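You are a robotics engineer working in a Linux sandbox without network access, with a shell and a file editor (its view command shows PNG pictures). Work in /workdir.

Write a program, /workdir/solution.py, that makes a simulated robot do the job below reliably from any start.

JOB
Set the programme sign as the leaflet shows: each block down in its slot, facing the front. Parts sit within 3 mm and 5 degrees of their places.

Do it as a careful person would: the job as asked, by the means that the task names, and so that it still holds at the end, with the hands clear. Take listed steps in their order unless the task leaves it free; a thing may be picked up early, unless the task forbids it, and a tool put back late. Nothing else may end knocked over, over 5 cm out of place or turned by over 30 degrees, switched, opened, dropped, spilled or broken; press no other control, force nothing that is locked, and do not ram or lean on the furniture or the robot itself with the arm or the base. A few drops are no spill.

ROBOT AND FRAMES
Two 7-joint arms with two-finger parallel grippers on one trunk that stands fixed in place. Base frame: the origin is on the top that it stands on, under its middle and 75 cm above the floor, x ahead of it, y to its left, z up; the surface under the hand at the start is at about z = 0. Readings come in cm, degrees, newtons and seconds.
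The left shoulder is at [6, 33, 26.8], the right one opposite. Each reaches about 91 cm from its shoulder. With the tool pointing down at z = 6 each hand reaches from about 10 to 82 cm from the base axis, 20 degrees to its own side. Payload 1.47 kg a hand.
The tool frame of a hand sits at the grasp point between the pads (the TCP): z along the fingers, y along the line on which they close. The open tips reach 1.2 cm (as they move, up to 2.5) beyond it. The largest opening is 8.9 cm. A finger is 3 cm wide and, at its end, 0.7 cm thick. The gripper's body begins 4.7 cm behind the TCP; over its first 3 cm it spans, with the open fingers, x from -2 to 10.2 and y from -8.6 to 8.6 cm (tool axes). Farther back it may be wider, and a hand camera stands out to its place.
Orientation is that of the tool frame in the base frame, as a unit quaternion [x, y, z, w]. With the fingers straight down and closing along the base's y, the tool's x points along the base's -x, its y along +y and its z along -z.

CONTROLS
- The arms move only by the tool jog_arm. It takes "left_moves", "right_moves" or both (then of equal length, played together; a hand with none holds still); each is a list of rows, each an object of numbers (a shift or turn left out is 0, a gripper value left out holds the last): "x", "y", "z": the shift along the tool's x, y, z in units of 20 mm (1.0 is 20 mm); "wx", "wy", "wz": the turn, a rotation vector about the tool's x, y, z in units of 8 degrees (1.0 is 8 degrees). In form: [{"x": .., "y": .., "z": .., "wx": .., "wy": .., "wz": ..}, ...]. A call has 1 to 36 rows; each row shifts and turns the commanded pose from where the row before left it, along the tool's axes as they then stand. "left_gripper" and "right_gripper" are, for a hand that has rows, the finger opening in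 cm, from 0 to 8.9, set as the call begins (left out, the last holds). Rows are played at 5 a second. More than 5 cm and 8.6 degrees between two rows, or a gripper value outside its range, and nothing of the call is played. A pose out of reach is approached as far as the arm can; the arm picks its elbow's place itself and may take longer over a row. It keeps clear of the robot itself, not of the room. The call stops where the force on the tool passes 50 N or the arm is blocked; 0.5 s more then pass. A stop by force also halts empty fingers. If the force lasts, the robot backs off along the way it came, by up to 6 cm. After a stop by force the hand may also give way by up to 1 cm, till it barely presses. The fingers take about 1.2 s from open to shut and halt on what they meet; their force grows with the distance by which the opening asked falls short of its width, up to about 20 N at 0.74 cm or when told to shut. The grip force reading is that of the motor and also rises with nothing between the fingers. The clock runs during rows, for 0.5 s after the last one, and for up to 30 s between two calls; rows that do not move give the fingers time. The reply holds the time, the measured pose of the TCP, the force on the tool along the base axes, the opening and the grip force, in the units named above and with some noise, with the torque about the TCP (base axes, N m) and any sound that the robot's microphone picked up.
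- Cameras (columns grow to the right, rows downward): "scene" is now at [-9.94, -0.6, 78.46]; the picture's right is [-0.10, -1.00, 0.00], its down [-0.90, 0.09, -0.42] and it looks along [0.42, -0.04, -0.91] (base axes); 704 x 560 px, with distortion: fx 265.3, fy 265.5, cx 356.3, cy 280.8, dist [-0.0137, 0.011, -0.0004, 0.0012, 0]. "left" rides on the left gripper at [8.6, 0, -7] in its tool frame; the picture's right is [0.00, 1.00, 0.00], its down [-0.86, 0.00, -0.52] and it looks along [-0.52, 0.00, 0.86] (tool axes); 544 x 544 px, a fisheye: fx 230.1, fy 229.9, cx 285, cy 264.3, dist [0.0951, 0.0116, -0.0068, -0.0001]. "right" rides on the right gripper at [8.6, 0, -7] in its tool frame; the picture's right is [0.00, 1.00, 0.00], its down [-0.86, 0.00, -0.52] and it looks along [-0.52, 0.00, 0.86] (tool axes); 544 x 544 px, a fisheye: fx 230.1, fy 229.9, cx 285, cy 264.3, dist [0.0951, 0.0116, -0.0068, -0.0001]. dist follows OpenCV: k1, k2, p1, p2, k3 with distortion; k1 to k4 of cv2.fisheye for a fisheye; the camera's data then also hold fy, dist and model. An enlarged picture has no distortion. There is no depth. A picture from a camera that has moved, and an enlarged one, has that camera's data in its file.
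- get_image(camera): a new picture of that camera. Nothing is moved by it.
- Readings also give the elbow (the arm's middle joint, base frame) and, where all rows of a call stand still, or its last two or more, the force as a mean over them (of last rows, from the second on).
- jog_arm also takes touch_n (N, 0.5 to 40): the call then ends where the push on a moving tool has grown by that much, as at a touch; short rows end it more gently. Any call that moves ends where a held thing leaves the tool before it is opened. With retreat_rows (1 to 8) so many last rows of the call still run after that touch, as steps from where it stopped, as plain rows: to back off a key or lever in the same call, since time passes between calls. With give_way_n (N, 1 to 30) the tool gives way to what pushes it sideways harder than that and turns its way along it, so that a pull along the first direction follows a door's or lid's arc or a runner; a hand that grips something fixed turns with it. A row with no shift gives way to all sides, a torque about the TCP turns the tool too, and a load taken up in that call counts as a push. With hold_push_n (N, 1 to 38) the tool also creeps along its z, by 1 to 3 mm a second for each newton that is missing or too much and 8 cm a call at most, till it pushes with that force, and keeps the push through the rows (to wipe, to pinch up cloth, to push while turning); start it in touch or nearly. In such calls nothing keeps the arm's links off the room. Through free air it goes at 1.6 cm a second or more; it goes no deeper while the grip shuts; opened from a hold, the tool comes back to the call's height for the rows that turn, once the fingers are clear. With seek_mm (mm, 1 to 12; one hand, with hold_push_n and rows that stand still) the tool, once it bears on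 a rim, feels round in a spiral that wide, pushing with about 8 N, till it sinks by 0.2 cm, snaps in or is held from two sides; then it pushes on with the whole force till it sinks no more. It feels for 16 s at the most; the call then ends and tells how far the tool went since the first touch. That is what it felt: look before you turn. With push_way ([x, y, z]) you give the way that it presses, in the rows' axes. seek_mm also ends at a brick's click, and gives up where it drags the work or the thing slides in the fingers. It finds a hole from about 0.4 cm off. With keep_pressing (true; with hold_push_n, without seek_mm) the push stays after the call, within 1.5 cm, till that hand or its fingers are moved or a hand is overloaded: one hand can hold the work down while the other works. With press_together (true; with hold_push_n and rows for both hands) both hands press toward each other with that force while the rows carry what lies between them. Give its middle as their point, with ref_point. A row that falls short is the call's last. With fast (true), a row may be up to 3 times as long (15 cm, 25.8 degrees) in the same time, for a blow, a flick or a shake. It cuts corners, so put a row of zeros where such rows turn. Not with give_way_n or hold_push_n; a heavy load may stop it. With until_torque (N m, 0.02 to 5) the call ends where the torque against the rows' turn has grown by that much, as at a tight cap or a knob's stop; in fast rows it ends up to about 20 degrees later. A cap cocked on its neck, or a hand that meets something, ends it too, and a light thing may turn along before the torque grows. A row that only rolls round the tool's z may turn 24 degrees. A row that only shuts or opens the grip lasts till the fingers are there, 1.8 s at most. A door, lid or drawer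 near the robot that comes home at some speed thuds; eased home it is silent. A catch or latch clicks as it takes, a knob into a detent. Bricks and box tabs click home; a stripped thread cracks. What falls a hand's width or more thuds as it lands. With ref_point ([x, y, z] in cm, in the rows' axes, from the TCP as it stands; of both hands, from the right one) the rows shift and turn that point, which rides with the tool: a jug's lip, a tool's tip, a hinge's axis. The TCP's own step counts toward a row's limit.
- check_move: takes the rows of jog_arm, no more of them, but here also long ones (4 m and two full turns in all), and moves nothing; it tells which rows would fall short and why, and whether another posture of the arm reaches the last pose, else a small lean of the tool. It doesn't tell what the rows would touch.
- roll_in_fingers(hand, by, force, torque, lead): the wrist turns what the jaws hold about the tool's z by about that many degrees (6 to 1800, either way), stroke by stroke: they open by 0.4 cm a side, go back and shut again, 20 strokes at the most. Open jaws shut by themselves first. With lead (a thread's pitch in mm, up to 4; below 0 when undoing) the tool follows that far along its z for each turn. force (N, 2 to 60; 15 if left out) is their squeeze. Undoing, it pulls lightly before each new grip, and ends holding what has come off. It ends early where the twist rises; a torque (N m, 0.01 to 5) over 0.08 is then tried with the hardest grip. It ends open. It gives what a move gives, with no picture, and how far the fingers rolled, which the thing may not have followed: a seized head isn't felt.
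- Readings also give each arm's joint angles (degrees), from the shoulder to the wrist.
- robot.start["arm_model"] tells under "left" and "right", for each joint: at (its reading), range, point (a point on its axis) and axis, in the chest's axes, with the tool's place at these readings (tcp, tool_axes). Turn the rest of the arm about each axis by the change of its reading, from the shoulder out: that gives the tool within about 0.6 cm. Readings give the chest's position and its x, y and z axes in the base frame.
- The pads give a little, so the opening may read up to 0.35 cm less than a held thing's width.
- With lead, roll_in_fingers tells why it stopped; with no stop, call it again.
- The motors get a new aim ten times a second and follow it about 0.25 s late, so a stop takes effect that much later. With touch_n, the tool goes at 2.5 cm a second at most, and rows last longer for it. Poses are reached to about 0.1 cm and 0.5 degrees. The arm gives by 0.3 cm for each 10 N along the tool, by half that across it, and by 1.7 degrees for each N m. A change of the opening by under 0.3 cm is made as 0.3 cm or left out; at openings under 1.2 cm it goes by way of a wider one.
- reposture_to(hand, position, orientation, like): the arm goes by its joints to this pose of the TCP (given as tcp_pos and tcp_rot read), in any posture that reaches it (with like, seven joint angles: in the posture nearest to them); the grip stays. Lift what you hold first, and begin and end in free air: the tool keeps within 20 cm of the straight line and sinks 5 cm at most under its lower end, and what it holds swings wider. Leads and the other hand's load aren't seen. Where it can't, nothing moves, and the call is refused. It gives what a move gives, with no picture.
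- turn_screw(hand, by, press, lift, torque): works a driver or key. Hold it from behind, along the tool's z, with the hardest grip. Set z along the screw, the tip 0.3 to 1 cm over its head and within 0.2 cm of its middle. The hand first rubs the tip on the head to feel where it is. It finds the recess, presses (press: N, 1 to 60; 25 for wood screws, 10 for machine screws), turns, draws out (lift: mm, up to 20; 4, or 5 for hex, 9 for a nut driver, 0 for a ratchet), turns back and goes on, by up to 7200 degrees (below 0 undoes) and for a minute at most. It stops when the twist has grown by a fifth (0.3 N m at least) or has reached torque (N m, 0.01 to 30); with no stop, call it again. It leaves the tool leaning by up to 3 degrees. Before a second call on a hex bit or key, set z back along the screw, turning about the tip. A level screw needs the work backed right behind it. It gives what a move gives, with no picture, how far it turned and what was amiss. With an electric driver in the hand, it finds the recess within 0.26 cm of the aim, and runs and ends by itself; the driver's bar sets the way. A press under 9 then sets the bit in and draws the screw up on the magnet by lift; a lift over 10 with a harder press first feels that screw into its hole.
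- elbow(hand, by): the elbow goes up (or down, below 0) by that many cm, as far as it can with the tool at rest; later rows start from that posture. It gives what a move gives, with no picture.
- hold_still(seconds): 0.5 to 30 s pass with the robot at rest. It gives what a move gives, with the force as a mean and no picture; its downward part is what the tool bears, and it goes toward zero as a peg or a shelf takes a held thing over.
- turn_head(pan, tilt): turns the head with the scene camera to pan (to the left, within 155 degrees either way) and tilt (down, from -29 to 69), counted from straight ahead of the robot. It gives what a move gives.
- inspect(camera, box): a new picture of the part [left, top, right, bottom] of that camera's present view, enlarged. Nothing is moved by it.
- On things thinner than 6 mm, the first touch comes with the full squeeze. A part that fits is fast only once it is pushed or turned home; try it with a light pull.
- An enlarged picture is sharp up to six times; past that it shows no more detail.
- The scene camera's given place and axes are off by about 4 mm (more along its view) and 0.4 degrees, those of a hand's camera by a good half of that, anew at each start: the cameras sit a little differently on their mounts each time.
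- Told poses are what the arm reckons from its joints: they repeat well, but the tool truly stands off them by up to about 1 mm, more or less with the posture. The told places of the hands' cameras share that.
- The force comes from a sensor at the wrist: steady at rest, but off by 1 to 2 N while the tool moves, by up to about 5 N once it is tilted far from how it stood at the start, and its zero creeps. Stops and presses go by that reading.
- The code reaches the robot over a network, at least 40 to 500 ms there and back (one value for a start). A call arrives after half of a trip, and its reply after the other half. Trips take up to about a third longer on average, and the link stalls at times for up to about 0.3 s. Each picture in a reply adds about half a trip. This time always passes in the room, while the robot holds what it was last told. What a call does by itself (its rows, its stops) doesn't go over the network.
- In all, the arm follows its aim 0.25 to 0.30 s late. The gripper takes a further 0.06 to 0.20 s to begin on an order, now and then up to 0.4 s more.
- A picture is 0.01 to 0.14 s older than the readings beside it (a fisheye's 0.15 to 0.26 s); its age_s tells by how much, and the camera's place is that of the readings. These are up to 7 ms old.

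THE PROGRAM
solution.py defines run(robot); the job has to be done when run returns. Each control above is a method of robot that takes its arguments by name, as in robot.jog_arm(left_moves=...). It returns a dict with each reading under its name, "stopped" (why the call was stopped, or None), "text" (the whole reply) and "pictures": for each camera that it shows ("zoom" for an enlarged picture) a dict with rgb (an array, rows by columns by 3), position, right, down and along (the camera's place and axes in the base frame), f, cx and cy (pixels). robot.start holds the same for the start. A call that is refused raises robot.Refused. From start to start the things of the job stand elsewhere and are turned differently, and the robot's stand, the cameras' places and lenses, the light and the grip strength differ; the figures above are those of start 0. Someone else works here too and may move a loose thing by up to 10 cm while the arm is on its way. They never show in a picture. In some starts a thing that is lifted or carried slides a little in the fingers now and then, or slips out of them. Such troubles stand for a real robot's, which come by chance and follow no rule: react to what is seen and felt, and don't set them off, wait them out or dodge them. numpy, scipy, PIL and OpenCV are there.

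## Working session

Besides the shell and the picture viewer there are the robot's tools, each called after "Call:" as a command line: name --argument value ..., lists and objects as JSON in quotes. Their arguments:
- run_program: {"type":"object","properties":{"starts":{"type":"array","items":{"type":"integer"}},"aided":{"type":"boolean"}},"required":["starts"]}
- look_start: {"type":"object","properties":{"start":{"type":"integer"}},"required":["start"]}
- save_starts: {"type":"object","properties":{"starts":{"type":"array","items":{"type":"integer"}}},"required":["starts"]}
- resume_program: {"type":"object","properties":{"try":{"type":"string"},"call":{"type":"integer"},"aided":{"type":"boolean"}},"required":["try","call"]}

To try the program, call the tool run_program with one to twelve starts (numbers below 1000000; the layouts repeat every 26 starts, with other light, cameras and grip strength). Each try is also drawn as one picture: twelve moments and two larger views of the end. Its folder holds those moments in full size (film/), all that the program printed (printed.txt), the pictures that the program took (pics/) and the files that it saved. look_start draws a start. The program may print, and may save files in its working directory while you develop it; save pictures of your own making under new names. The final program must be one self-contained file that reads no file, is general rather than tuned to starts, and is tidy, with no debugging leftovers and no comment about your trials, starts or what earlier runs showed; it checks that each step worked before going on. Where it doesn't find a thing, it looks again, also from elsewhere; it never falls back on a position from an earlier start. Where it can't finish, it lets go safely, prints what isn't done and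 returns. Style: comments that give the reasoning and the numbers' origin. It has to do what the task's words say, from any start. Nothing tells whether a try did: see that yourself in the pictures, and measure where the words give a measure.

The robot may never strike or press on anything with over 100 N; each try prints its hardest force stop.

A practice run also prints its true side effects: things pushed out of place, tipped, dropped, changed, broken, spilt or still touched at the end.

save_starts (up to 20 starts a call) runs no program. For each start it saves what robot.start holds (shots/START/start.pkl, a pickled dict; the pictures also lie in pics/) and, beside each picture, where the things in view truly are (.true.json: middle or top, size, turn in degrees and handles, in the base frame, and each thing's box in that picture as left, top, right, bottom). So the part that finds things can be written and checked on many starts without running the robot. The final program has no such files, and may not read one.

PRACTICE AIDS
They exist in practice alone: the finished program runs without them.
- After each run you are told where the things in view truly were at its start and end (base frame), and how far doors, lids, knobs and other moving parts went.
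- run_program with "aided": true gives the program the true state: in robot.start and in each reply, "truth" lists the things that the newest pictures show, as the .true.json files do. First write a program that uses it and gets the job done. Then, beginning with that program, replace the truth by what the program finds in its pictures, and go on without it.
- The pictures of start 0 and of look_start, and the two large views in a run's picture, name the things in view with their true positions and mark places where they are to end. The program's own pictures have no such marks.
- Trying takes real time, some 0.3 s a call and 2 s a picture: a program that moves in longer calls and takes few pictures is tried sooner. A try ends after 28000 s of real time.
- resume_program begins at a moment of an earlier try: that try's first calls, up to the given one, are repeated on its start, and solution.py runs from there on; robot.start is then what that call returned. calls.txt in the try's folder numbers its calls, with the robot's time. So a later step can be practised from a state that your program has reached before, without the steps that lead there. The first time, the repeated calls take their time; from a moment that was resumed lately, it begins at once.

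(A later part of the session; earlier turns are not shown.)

View /workdir/dev/a.png

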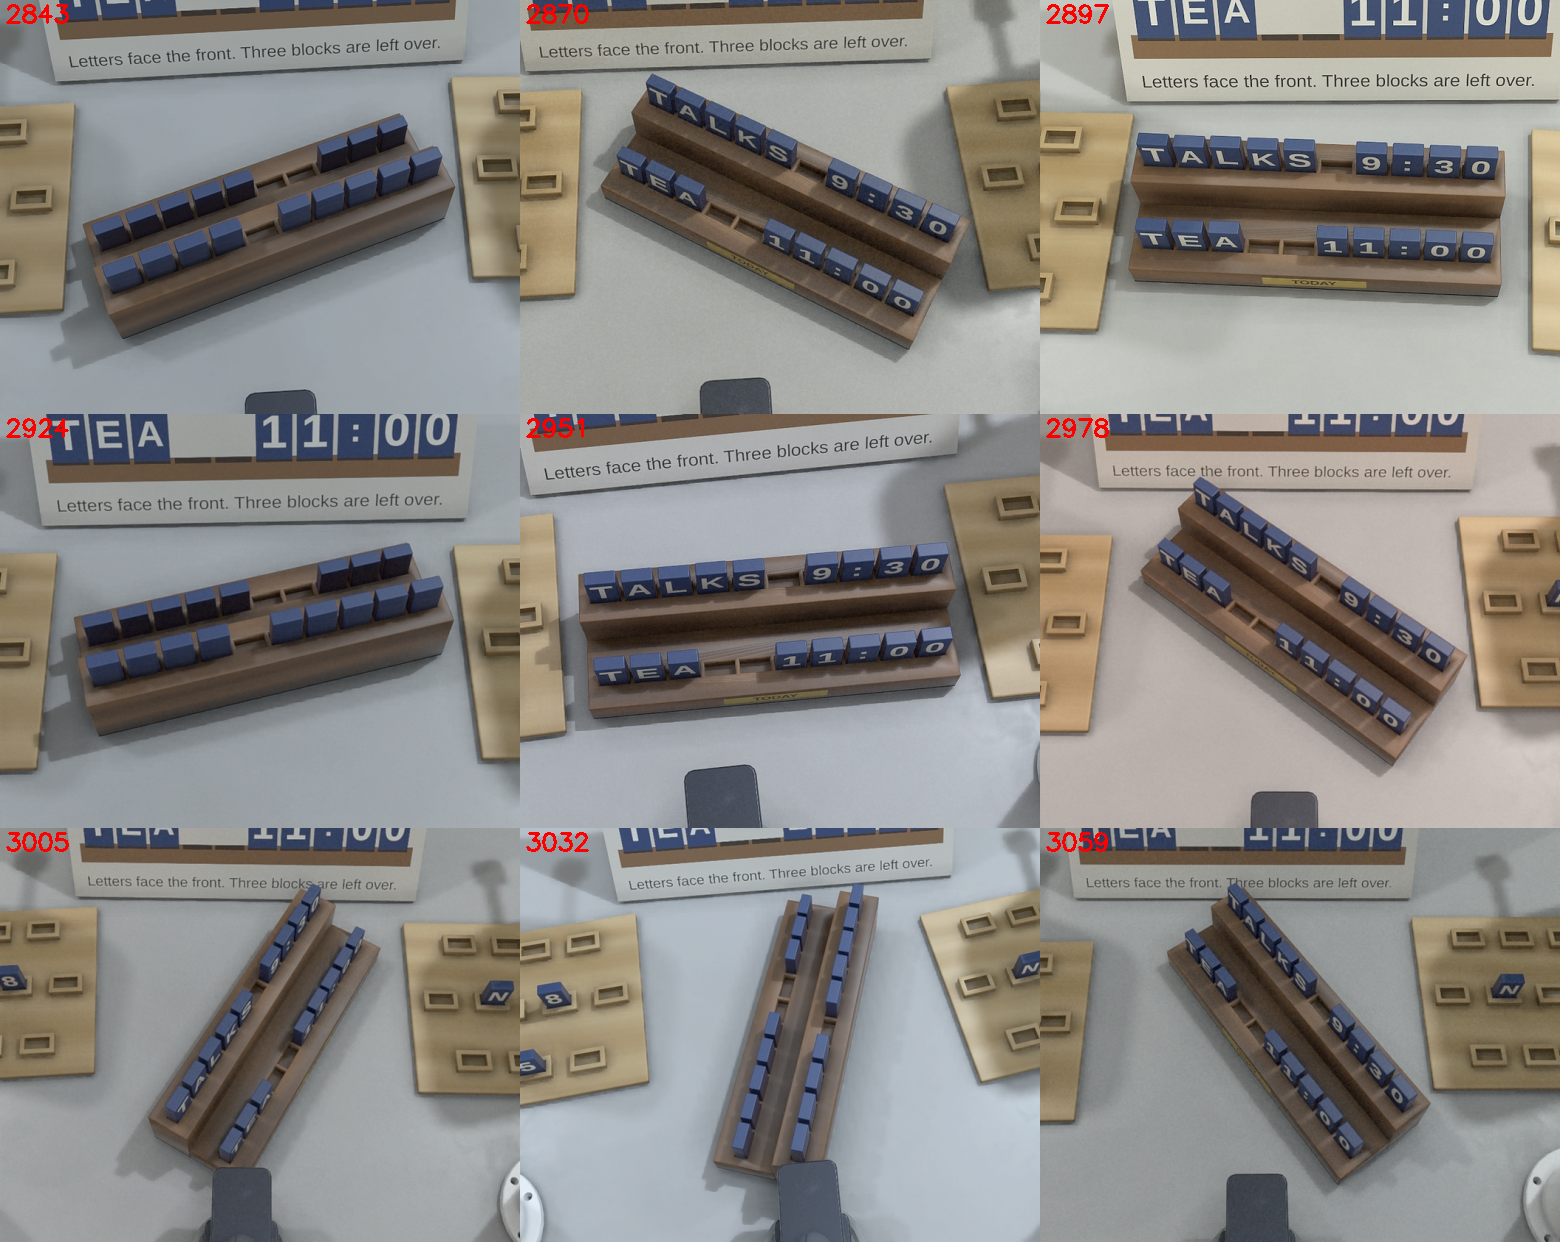

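Call:
run_program --starts '[3086,3113,3140,3167,3194,3221,3248,3275]' --aided false

```text
start 3086: the program ran to its end; ended at 714 s after 479 calls; force stops 0; side effects: none; picture: runs/029_start3086/film.png
truly, at the start (base frame, cm): stepped sign stand middle [24.0, 0.9, 3.4], turned -150.0 degrees; letter t block middle [21.3, 24.7, 3.2], turned -92.0 degrees; letter a block middle [20.3, -29.7, 3.2], turned -94.0 degrees; letter l block middle [29.2, 39.0, 3.2], turned -92.0 degrees; letter k block middle [21.7, 36.3, 3.2], turned -92.0 degrees; letter s block middle [36.5, 30.1, 3.2], turned -92.0 degrees; number nine block middle [27.2, -38.9, 3.2], turned -94.0 degrees; colon block middle [19.9, -35.5, 3.2], turned -94.0 degrees; number three block middle [30.5, -19.7, 3.2], turned 115.0 degrees; number zero block middle [35.3, -30.8, 3.2], turned -94.0 degrees; letter t block middle [36.3, 24.3, 3.2], turned -92.0 degrees; letter e block middle [29.1, 33.2, 3.2], turned -92.0 degrees; letter a block middle [20.7, -23.9, 3.2], turned -94.0 degrees; number one block middle [35.7, -25.0, 3.2], turned -94.0 degrees; number one block middle [34.9, -36.5, 3.2], turned -94.0 degrees; colon block middle [28.7, 21.6, 3.2], turned -92.0 degrees
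truly, at the end (base frame, cm): stepped sign stand middle [24.0, 0.9, 3.4], turned -151.0 degrees; letter t block middle [37.5, 4.8, 7.9], turned -151.0 degrees; letter a block middle [34.9, 3.3, 7.9], turned -151.0 degrees; letter l block middle [32.2, 1.8, 7.9], turned -151.0 degrees; letter k block middle [29.5, 0.3, 7.9], turned -151.0 degrees; letter s block middle [26.8, -1.2, 7.9], turned -151.0 degrees; number nine block middle [21.6, -4.2, 7.9], turned -151.0 degrees; colon block middle [18.9, -5.7, 7.9], turned -151.0 degrees; number three block middle [16.3, -7.2, 7.9], turned -151.0 degrees; number zero block middle [10.7, -3.5, 3.9], turned -151.0 degrees; letter t block middle [34.5, 10.0, 3.9], turned -151.0 degrees; letter e block middle [31.9, 8.5, 3.9], turned -150.0 degrees; letter a block middle [29.3, 7.0, 3.9], turned -151.0 degrees; number one block middle [21.3, 2.6, 3.9], turned -150.0 degrees; number one block middle [18.6, 1.1, 3.9], turned -150.0 degrees; colon block middle [15.9, -0.5, 3.9], turned -151.0 degrees
The sign is set.

start 3113: the program ran to its end; ended at 1510 s after 986 calls; force stops 0; side effects: none; picture: runs/029_start3113/film.png
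truly, at the start (base frame, cm): stepped sign stand middle [29.1, -0.4, 3.4], turned -80.0 degrees; letter t block middle [22.0, 25.4, 3.2], turned -90.0 degrees; letter a block middle [22.0, -31.2, 3.2], turned -90.0 degrees; letter l block middle [29.5, 39.9, 3.2], turned -90.0 degrees; letter k block middle [22.0, 37.0, 3.2], turned -90.0 degrees; letter s block middle [37.0, 31.2, 3.2], turned -90.0 degrees; number nine block middle [29.5, -39.9, 3.2], turned -90.0 degrees; colon block middle [22.0, -37.0, 3.2], turned -90.0 degrees; number three block middle [29.5, -22.5, 3.2], turned -90.0 degrees; number zero block middle [37.0, -31.2, 3.2], turned -90.0 degrees; letter t block middle [37.0, 25.4, 3.2], turned -90.0 degrees; letter e block middle [29.5, 34.1, 3.2], turned -90.0 degrees; letter a block middle [22.0, -25.4, 3.2], turned -90.0 degrees; number one block middle [37.0, -25.4, 3.2], turned -90.0 degrees; number one block middle [37.0, -37.0, 3.2], turned -90.0 degrees; colon block middle [29.5, 22.5, 3.2], turned -90.0 degrees
truly, at the end (base frame, cm): stepped sign stand middle [29.1, -0.4, 3.4], turned -80.0 degrees; letter t block middle [23.9, 12.6, 3.9], turned -80.0 degrees; letter a block middle [25.0, 6.6, 3.9], turned -80.0 degrees; letter l block middle [30.9, 7.7, 7.9], turned -80.0 degrees; letter k block middle [31.4, 4.7, 7.9], turned -80.0 degrees; letter s block middle [32.0, 1.6, 7.9], turned -80.0 degrees; number nine block middle [33.1, -4.3, 7.9], turned -80.0 degrees; colon block middle [27.7, -8.4, 3.9], turned -80.0 degrees; number three block middle [34.2, -10.3, 7.9], turned -80.0 degrees; number zero block middle [28.2, -11.4, 3.9], turned -80.0 degrees; letter t block middle [29.8, 13.7, 7.9], turned -80.0 degrees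; letter e block middle [24.5, 9.6, 3.9], turned -80.0 degrees; letter a block middle [30.4, 10.7, 7.9], turned -80.0 degrees; number one block middle [26.6, -2.4, 3.9], turned -80.0 degrees; number one block middle [33.4, -17.4, 0.6], turned -81.0 degrees; colon block middle [33.6, -7.4, 7.9], turned -80.0 degrees
Looking again: the block slipped out of the fingers
Looking again: the block slipped out of the fingers
Looking again: the block did not come down as it was held
Looking again: the block slipped out of the fingers
Not done: lower step, slot 7

start 3140: the program ran to its end; ended at 764 s after 473 calls; force stops 0; side effects: none; picture: runs/029_start3140/film.png
truly, at the start (base frame, cm): stepped sign stand middle [25.4, -4.1, 3.4], turned -50.0 degrees; letter t block middle [22.0, 20.4, 3.2], turned -90.0 degrees; letter a block middle [22.1, -35.7, 3.2], turned -84.0 degrees; letter l block middle [29.5, 34.9, 3.2], turned -90.0 degrees; letter k block middle [22.0, 32.0, 3.2], turned -90.0 degrees; letter s block middle [37.0, 26.2, 3.2], turned -90.0 degrees; number nine block middle [30.4, -43.5, 3.2], turned -84.0 degrees; colon block middle [22.7, -41.4, 3.2], turned -84.0 degrees; number three block middle [28.6, -26.2, 3.2], turned -84.0 degrees; number zero block middle [37.0, -34.1, 3.2], turned -84.0 degrees; letter t block middle [37.0, 20.4, 3.2], turned -90.0 degrees; letter e block middle [29.5, 29.1, 3.2], turned -90.0 degrees; letter a block middle [21.4, -29.9, 3.2], turned -84.0 degrees; number one block middle [36.4, -28.3, 3.2], turned -84.0 degrees; number one block middle [37.6, -39.9, 3.2], turned -84.0 degrees; colon block middle [29.5, 17.5, 3.2], turned -90.0 degrees
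truly, at the end (base frame, cm): stepped sign stand middle [25.4, -4.1, 3.4], turned -50.0 degrees; letter t block middle [14.3, 4.6, 3.9], turned -51.0 degrees; letter a block middle [20.9, 6.1, 7.9], turned -50.0 degrees; letter l block middle [22.9, 3.8, 7.9], turned -50.0 degrees; letter k block middle [24.9, 1.5, 7.9], turned -51.0 degrees; letter s block middle [26.8, -0.9, 7.9], turned -50.0 degrees; number nine block middle [30.8, -5.5, 7.9], turned -51.0 degrees; colon block middle [32.7, -7.9, 7.9], turned -50.0 degrees; number three block middle [34.7, -10.2, 7.9], turned -50.0 degrees; number zero block middle [30.1, -14.1, 3.9], turned -50.0 degrees; letter t block middle [19.0, 8.4, 7.9], turned -50.0 degrees; letter e block middle [16.3, 2.2, 3.9], turned -50.0 degrees; letter a block middle [18.3, -0.1, 3.9], turned -50.0 degrees; number one block middle [24.2, -7.0, 3.9], turned -50.0 degrees; number one block middle [26.2, -9.4, 3.9], turned -50.0 degrees; colon block middle [28.2, -11.8, 3.9], turned -50.0 degrees
The sign is set.

start 3167: the program ran to its end; ended at 766 s after 489 calls; force stops 0; side effects: none; picture: runs/029_start3167/film.png
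truly, at the start (base frame, cm): stepped sign stand middle [25.8, -13.8, 3.4], turned -148.0 degrees; letter t block middle [21.1, 15.0, 3.2], turned -89.0 degrees; letter a block middle [22.0, -41.2, 3.2], turned -90.0 degrees; letter l block middle [28.4, 29.6, 3.2], turned -89.0 degrees; letter k block middle [20.9, 26.6, 3.2], turned -89.0 degrees; letter s block middle [36.0, 21.1, 3.2], turned -89.0 degrees; number nine block middle [29.5, -49.9, 3.2], turned -90.0 degrees; colon block middle [22.0, -47.0, 3.2], turned -90.0 degrees; number three block middle [29.5, -32.5, 3.2], turned -90.0 degrees; number zero block middle [37.0, -41.2, 3.2], turned -90.0 degrees; letter t block middle [36.1, 15.3, 3.2], turned -89.0 degrees; letter e block middle [28.5, 23.8, 3.2], turned -89.0 degrees; letter a block middle [22.0, -35.4, 3.2], turned -90.0 degrees; number one block middle [37.0, -35.4, 3.2], turned -90.0 degrees; number one block middle [37.0, -47.0, 3.2], turned -90.0 degrees; colon block middle [28.7, 12.2, 3.2], turned -89.0 degrees
truly, at the end (base frame, cm): stepped sign stand middle [25.8, -13.8, 3.4], turned -148.0 degrees; letter t block middle [39.1, -9.2, 7.9], turned -148.0 degrees; letter a block middle [36.5, -10.8, 7.9], turned -148.0 degrees; letter l block middle [33.9, -12.4, 7.9], turned -148.0 degrees; letter k block middle [31.4, -14.0, 7.9], turned -148.0 degrees; letter s block middle [28.7, -15.7, 7.9], turned -148.0 degrees; number nine block middle [23.6, -18.9, 7.9], turned -148.0 degrees; colon block middle [21.0, -20.5, 7.9], turned -149.0 degrees; number three block middle [18.4, -22.2, 7.9], turned -148.0 degrees; number zero block middle [12.6, -18.7, 3.9], turned -148.0 degrees; letter t block middle [35.9, -4.1, 3.9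], turned -148.0 degrees; letter e block middle [33.3, -5.7, 3.9], turned -148.0 degrees; letter a block middle [30.7, -7.3, 3.9], turned -148.0 degrees; number one block middle [23.0, -12.2, 3.9], turned -148.0 degrees; number one block middle [20.4, -13.8, 3.9], turned -148.0 degrees; colon block middle [17.8, -15.5, 3.9], turned -147.0 degrees
The sign is set.

start 3194: the program ran to its end; ended at 1044 s after 582 calls; force stops 0; side effects: none; picture: runs/029_start3194/film.png
truly, at the start (base frame, cm): stepped sign stand middle [18.7, -0.3, 3.4], turned -73.0 degrees; letter t block middle [17.0, 25.4, 3.2], turned -90.0 degrees; letter a block middle [17.0, -31.2, 3.2], turned -90.0 degrees; letter l block middle [24.5, 39.9, 3.2], turned -90.0 degrees; letter k block middle [17.0, 37.0, 3.2], turned -90.0 degrees; letter s block middle [32.0, 31.2, 3.2], turned -90.0 degrees; number nine block middle [24.5, -39.9, 3.2], turned -90.0 degrees; colon block middle [17.0, -37.0, 3.2], turned -90.0 degrees; number three block middle [24.5, -22.5, 3.2], turned -90.0 degrees; number zero block middle [32.0, -31.2, 3.2], turned -90.0 degrees; letter t block middle [32.0, 25.4, 3.2], turned -90.0 degrees; letter e block middle [24.5, 34.1, 3.2], turned -90.0 degrees; letter a block middle [17.0, -25.4, 3.2], turned -90.0 degrees; number one block middle [32.0, -25.4, 3.2], turned -90.0 degrees; number one block middle [32.0, -37.0, 3.2], turned -90.0 degrees; colon block middle [24.5, 22.5, 3.2], turned -90.0 degrees
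truly, at the end (base frame, cm): stepped sign stand middle [18.7, -0.3, 3.4], turned -73.0 degrees; letter t block middle [12.1, 12.0, 3.9], turned -73.0 degrees; letter a block middle [18.8, 10.8, 7.9], turned -73.0 degrees; letter l block middle [19.6, 7.9, 7.9], turned -73.0 degrees; letter k block middle [20.5, 4.9, 7.9], turned -73.0 degrees; letter s block middle [21.3, 2.0, 7.9], turned -73.0 degrees; number nine block middle [23.1, -3.8, 7.9], turned -73.0 degrees; colon block middle [18.2, -8.5, 3.9], turned -73.0 degrees; number three block middle [24.8, -9.6, 7.9], turned -73.0 degrees; number zero block middle [20.0, -14.3, 3.9], turned -73.0 degrees; letter t block middle [17.9, 13.7, 7.9], turned -74.0 degrees; letter e block middle [13.0, 9.1, 3.9], turned -74.0 degrees; letter a block middle [13.8, 6.2, 3.9], turned -74.0 degrees; number one block middle [16.5, -2.6, 3.9], turned -73.0 degrees; number one block middle [17.3, -5.5, 3.9], turned -73.0 degrees; colon block middle [23.9, -6.8, 7.9], turned -73.0 degrees
Looking again: the fingers did not get down to the block
The sign is set.

start 3221: the program ran to its end; ended at 724 s after 474 calls; force stops 0; side effects: none; picture: runs/029_start3221/film.png
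truly, at the start (base frame, cm): stepped sign stand middle [23.1, -4.2, 3.4], turned -5.0 degrees; letter t block middle [20.8, 20.0, 3.2], turned -91.0 degrees; letter a block middle [20.7, -35.4, 3.2], turned -84.0 degrees; letter l block middle [28.5, 34.3, 3.2], turned -91.0 degrees; letter k block middle [21.0, 31.6, 3.2], turned -91.0 degrees; letter s block middle [35.9, 25.5, 3.2], turned -91.0 degrees; number nine block middle [29.1, -43.2, 3.2], turned -84.0 degrees; colon block middle [21.3, -41.2, 3.2], turned -84.0 degrees; number three block middle [27.2, -25.9, 3.2], turned -84.0 degrees; number zero block middle [35.6, -33.7, 3.2], turned -84.0 degrees; letter t block middle [35.8, 19.7, 3.2], turned -91.0 degrees; letter e block middle [28.4, 28.5, 3.2], turned -91.0 degrees; letter a block middle [20.0, -29.6, 3.2], turned -84.0 degrees; number one block middle [34.9, -28.0, 3.2], turned -84.0 degrees; number one block middle [36.2, -39.5, 3.2], turned -84.0 degrees; colon block middle [28.2, 16.9, 3.2], turned -91.0 degrees
truly, at the end (base frame, cm): stepped sign stand middle [23.1, -4.2, 3.4], turned -5.0 degrees; letter t block middle [9.2, -5.9, 3.9], turned -5.0 degrees; letter a block middle [12.7, -0.2, 7.9], turned -4.0 degrees; letter l block middle [15.7, -0.4, 7.9], turned -4.0 degrees; letter k block middle [18.8, -0.7, 7.9], turned -5.0 degrees; letter s block middle [21.9, -0.9, 7.9], turned -5.0 degrees; number nine block middle [27.9, -1.4, 7.9], turned -5.0 degrees; colon block middle [31.0, -1.7, 7.9], turned -5.0 degrees; number three block middle [34.0, -1.9, 7.9], turned -5.0 degrees; number zero block middle [33.5, -7.9, 3.9], turned -5.0 degrees; letter t block middle [9.7, 0.1, 7.9], turned -5.0 degrees; letter e block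 middle [12.2, -6.1, 3.9], turned -5.0 degrees; letter a block middle [15.2, -6.4, 3.9], turned -5.0 degrees; number one block middle [24.3, -7.2, 3.9], turned -5.0 degrees; number one block middle [27.4, -7.4, 3.9], turned -5.0 degrees; colon block middle [30.4, -7.7, 3.9], turned -5.0 degrees
The sign is set.

start 3248: the program ran to its end; ended at 1379 s after 897 calls; force stops 0; side effects: none; picture: runs/029_start3248/film.png
truly, at the start (base frame, cm): stepped sign stand middle [24.4, -5.3, 3.4], turned -91.0 degrees; letter t block middle [16.6, 19.7, 3.2], turned -91.0 degrees; letter a block middle [17.4, -36.0, 3.2], turned -87.0 degrees; letter l block middle [24.3, 34.1, 3.2], turned -91.0 degrees; letter k block middle [16.7, 31.3, 3.2], turned -91.0 degrees; letter s block middle [31.7, 25.3, 3.2], turned -91.0 degrees; number nine block middle [25.3, -44.3, 3.2], turned -87.0 degrees; colon block middle [17.6, -41.8, 3.2], turned -87.0 degrees; number three block middle [26.3, -27.1, 3.2], turned 89.0 degrees; number zero block middle [32.3, -35.3, 3.2], turned -87.0 degrees; letter t block middle [31.6, 19.5, 3.2], turned -91.0 degrees; letter e block middle [24.2, 28.3, 3.2], turned -91.0 degrees; letter a block middle [17.1, -30.2, 3.2], turned -87.0 degrees; number one block middle [32.1, -29.5, 3.2], turned -87.0 degrees; number one block middle [32.6, -41.1, 3.2], turned -87.0 degrees; colon block middle [24.0, 16.7, 3.2], turned -91.0 degrees
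truly, at the end (base frame, cm): stepped sign stand middle [24.3, -5.3, 3.4], turned -92.0 degrees; letter t block middle [21.9, 8.6, 3.9], turned -92.0 degrees; letter a block middle [27.8, 5.3, 7.9], turned -92.0 degrees; letter l block middle [27.7, 2.3, 7.9], turned -93.0 degrees; letter k block middle [27.7, -0.8, 7.9], turned -92.0 degrees; letter s block middle [27.5, -3.9, 7.9], turned -92.0 degrees; number nine block middle [27.4, -9.9, 7.9], turned -92.0 degrees; colon block middle [27.3, -13.0, 7.9], turned -92.0 degrees; number three block middle [27.2, -16.0, 7.9], turned -92.0 degrees; number zero block middle [21.3, -15.9, 3.9], turned -92.0 degrees; letter t block middle [27.9, 8.3, 7.9], turned -92.0 degrees; letter e block middle [21.8, 5.5, 3.9], turned -92.0 degrees; letter a block middle [21.8, 2.5, 3.9], turned -92.0 degrees; number one block middle [21.5, -6.7, 3.9], turned -92.0 degrees; number one block middle [21.4, -9.7, 3.9], turned -92.0 degrees; colon block middle [21.3, -12.8, 3.9], turned -92.0 degrees
Looking again: the block did not come down as it was held
Looking again: the block slipped out of the fingers
The sign is set.

start 3275: the program ran to its end; ended at 856 s after 507 calls; force stops 0; side effects: none; picture: runs/029_start3275/film.png
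truly, at the start (base frame, cm): stepped sign stand middle [24.3, -9.7, 3.4], turned 165.0 degrees; letter t block middle [22.0, 14.6, 3.2], turned -91.0 degrees; letter a block middle [20.5, -39.5, 3.2], turned -92.0 degrees; letter l block middle [29.9, 28.9, 3.2], turned -91.0 degrees; letter k block middle [22.3, 26.2, 3.2], turned -91.0 degrees; letter s block middle [37.2, 20.0, 3.2], turned -91.0 degrees; number nine block middle [27.6, -48.5, 3.2], turned -92.0 degrees; colon block middle [20.2, -45.3, 3.2], turned -92.0 degrees; number three block middle [28.3, -31.1, 3.2], turned -92.0 degrees; number zero block middle [35.5, -40.0, 3.2], turned -92.0 degrees; letter t block middle [37.0, 14.2, 3.2], turned -91.0 degrees; letter e block middle [29.7, 23.1, 3.2], turned -91.0 degrees; letter a block middle [20.7, -33.7, 3.2], turned -92.0 degrees; number one block middle [35.7, -34.2, 3.2], turned -92.0 degrees; number one block middle [35.2, -45.8, 3.2], turned -92.0 degrees; colon block middle [29.5, 11.5, 3.2], turned -91.0 degrees
truly, at the end (base frame, cm): stepped sign stand middle [24.3, -9.7, 3.4], turned 165.0 degrees; letter t block middle [36.8, -16.3, 7.9], turned 164.0 degrees; letter a block middle [33.9, -15.5, 7.9], turned 165.0 degrees; letter l block middle [30.9, -14.7, 7.9], turned 164.0 degrees; letter k block middle [27.9, -14.0, 7.9], turned 165.0 degrees; letter s block middle [25.0, -13.2, 7.9], turned 165.0 degrees; number nine block middle [19.1, -11.6, 7.9], turned 165.0 degrees; colon block middle [16.1, -10.8, 7.9], turned 165.0 degrees; number three block middle [13.2, -10.0, 7.9], turned 165.0 degrees; number zero block middle [10.3, -9.2, 7.9], turned 165.0 degrees; letter t block middle [38.3, -10.5, 3.9], turned 164.0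 degrees; letter e block middle [35.4, -9.7, 3.9], turned 165.0 degrees; letter a block middle [32.4, -9.0, 3.9], turned 165.0 degrees; number one block middle [23.6, -6.6, 3.9], turned 165.0 degrees; number one block middle [20.6, -5.8, 3.9], turned 165.0 degrees; colon block middle [17.7, -5.1, 3.9], turned 165.0 degrees
The sign is set.
```

```bash
cd /workdir; ls runs | tail -30; diff solution.py runs/028.py && echo same; wc -l solution.py; ls runs/029_start3113 | head; cat runs/029_start3113/printed.txt; tail -40 runs/029_start3113/calls.txt
```

```text
025_start1593
025_start1672
026.py
026_start1119
026_start1356
026_start1593
026_start1672
027.py
027_start1119
027_start1672
027_start48
027_start50
028.py
028_start2843
028_start2870
028_start2897
028_start2924
028_start2951
028_start2978
028_start3005
028_start3032
028_start3059
029_start3086
029_start3113
029_start3140
029_start3167
029_start3194
029_start3221
029_start3248
029_start3275
same
1560 solution.py
calls.txt
film
film.png
pics
printed.txt
solution.py
Looking again: the block slipped out of the fingers
Looking again: the block slipped out of the fingers
Looking again: the block did not come down as it was held
Looking again: the block slipped out of the fingers
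Not done: lower step, slot 7
947 1453.5 s get_image
948 1454.7 s jog_arm
949 1457.7 s reposture_to
950 1459.8 s reposture_to
951 1459.9 s check_move
952 1461.7 s jog_arm
953 1461.7 s inspect
954 1463.2 s jog_arm
955 1466.1 s reposture_to
956 1466.2 s check_move
957 1468.0 s jog_arm
958 1468.0 s inspect
959 1470.1 s jog_arm
960 1473.7 s reposture_to
961 1475.8 s reposture_to
962 1475.9 s check_move
963 1477.7 s jog_arm
964 1477.7 s inspect
965 1479.0 s jog_arm
966 1483.6 s reposture_to
967 1483.6 s check_move
968 1485.4 s jog_arm
969 1485.5 s inspect
970 1487.6 s jog_arm
971 1491.1 s reposture_to
972 1493.4 s reposture_to
973 1493.5 s check_move
974 1495.2 s jog_arm
975 1495.3 s inspect
976 1496.8 s jog_arm
977 1499.7 s reposture_to
978 1499.7 s check_move
979 1502.6 s jog_arm
980 1502.7 s inspect
981 1505.2 s jog_arm
982 1508.2 s reposture_to
983 1508.2 s get_image
984 1508.7 s inspect
985 1509.3 s inspect
986 1509.5 s inspect
```

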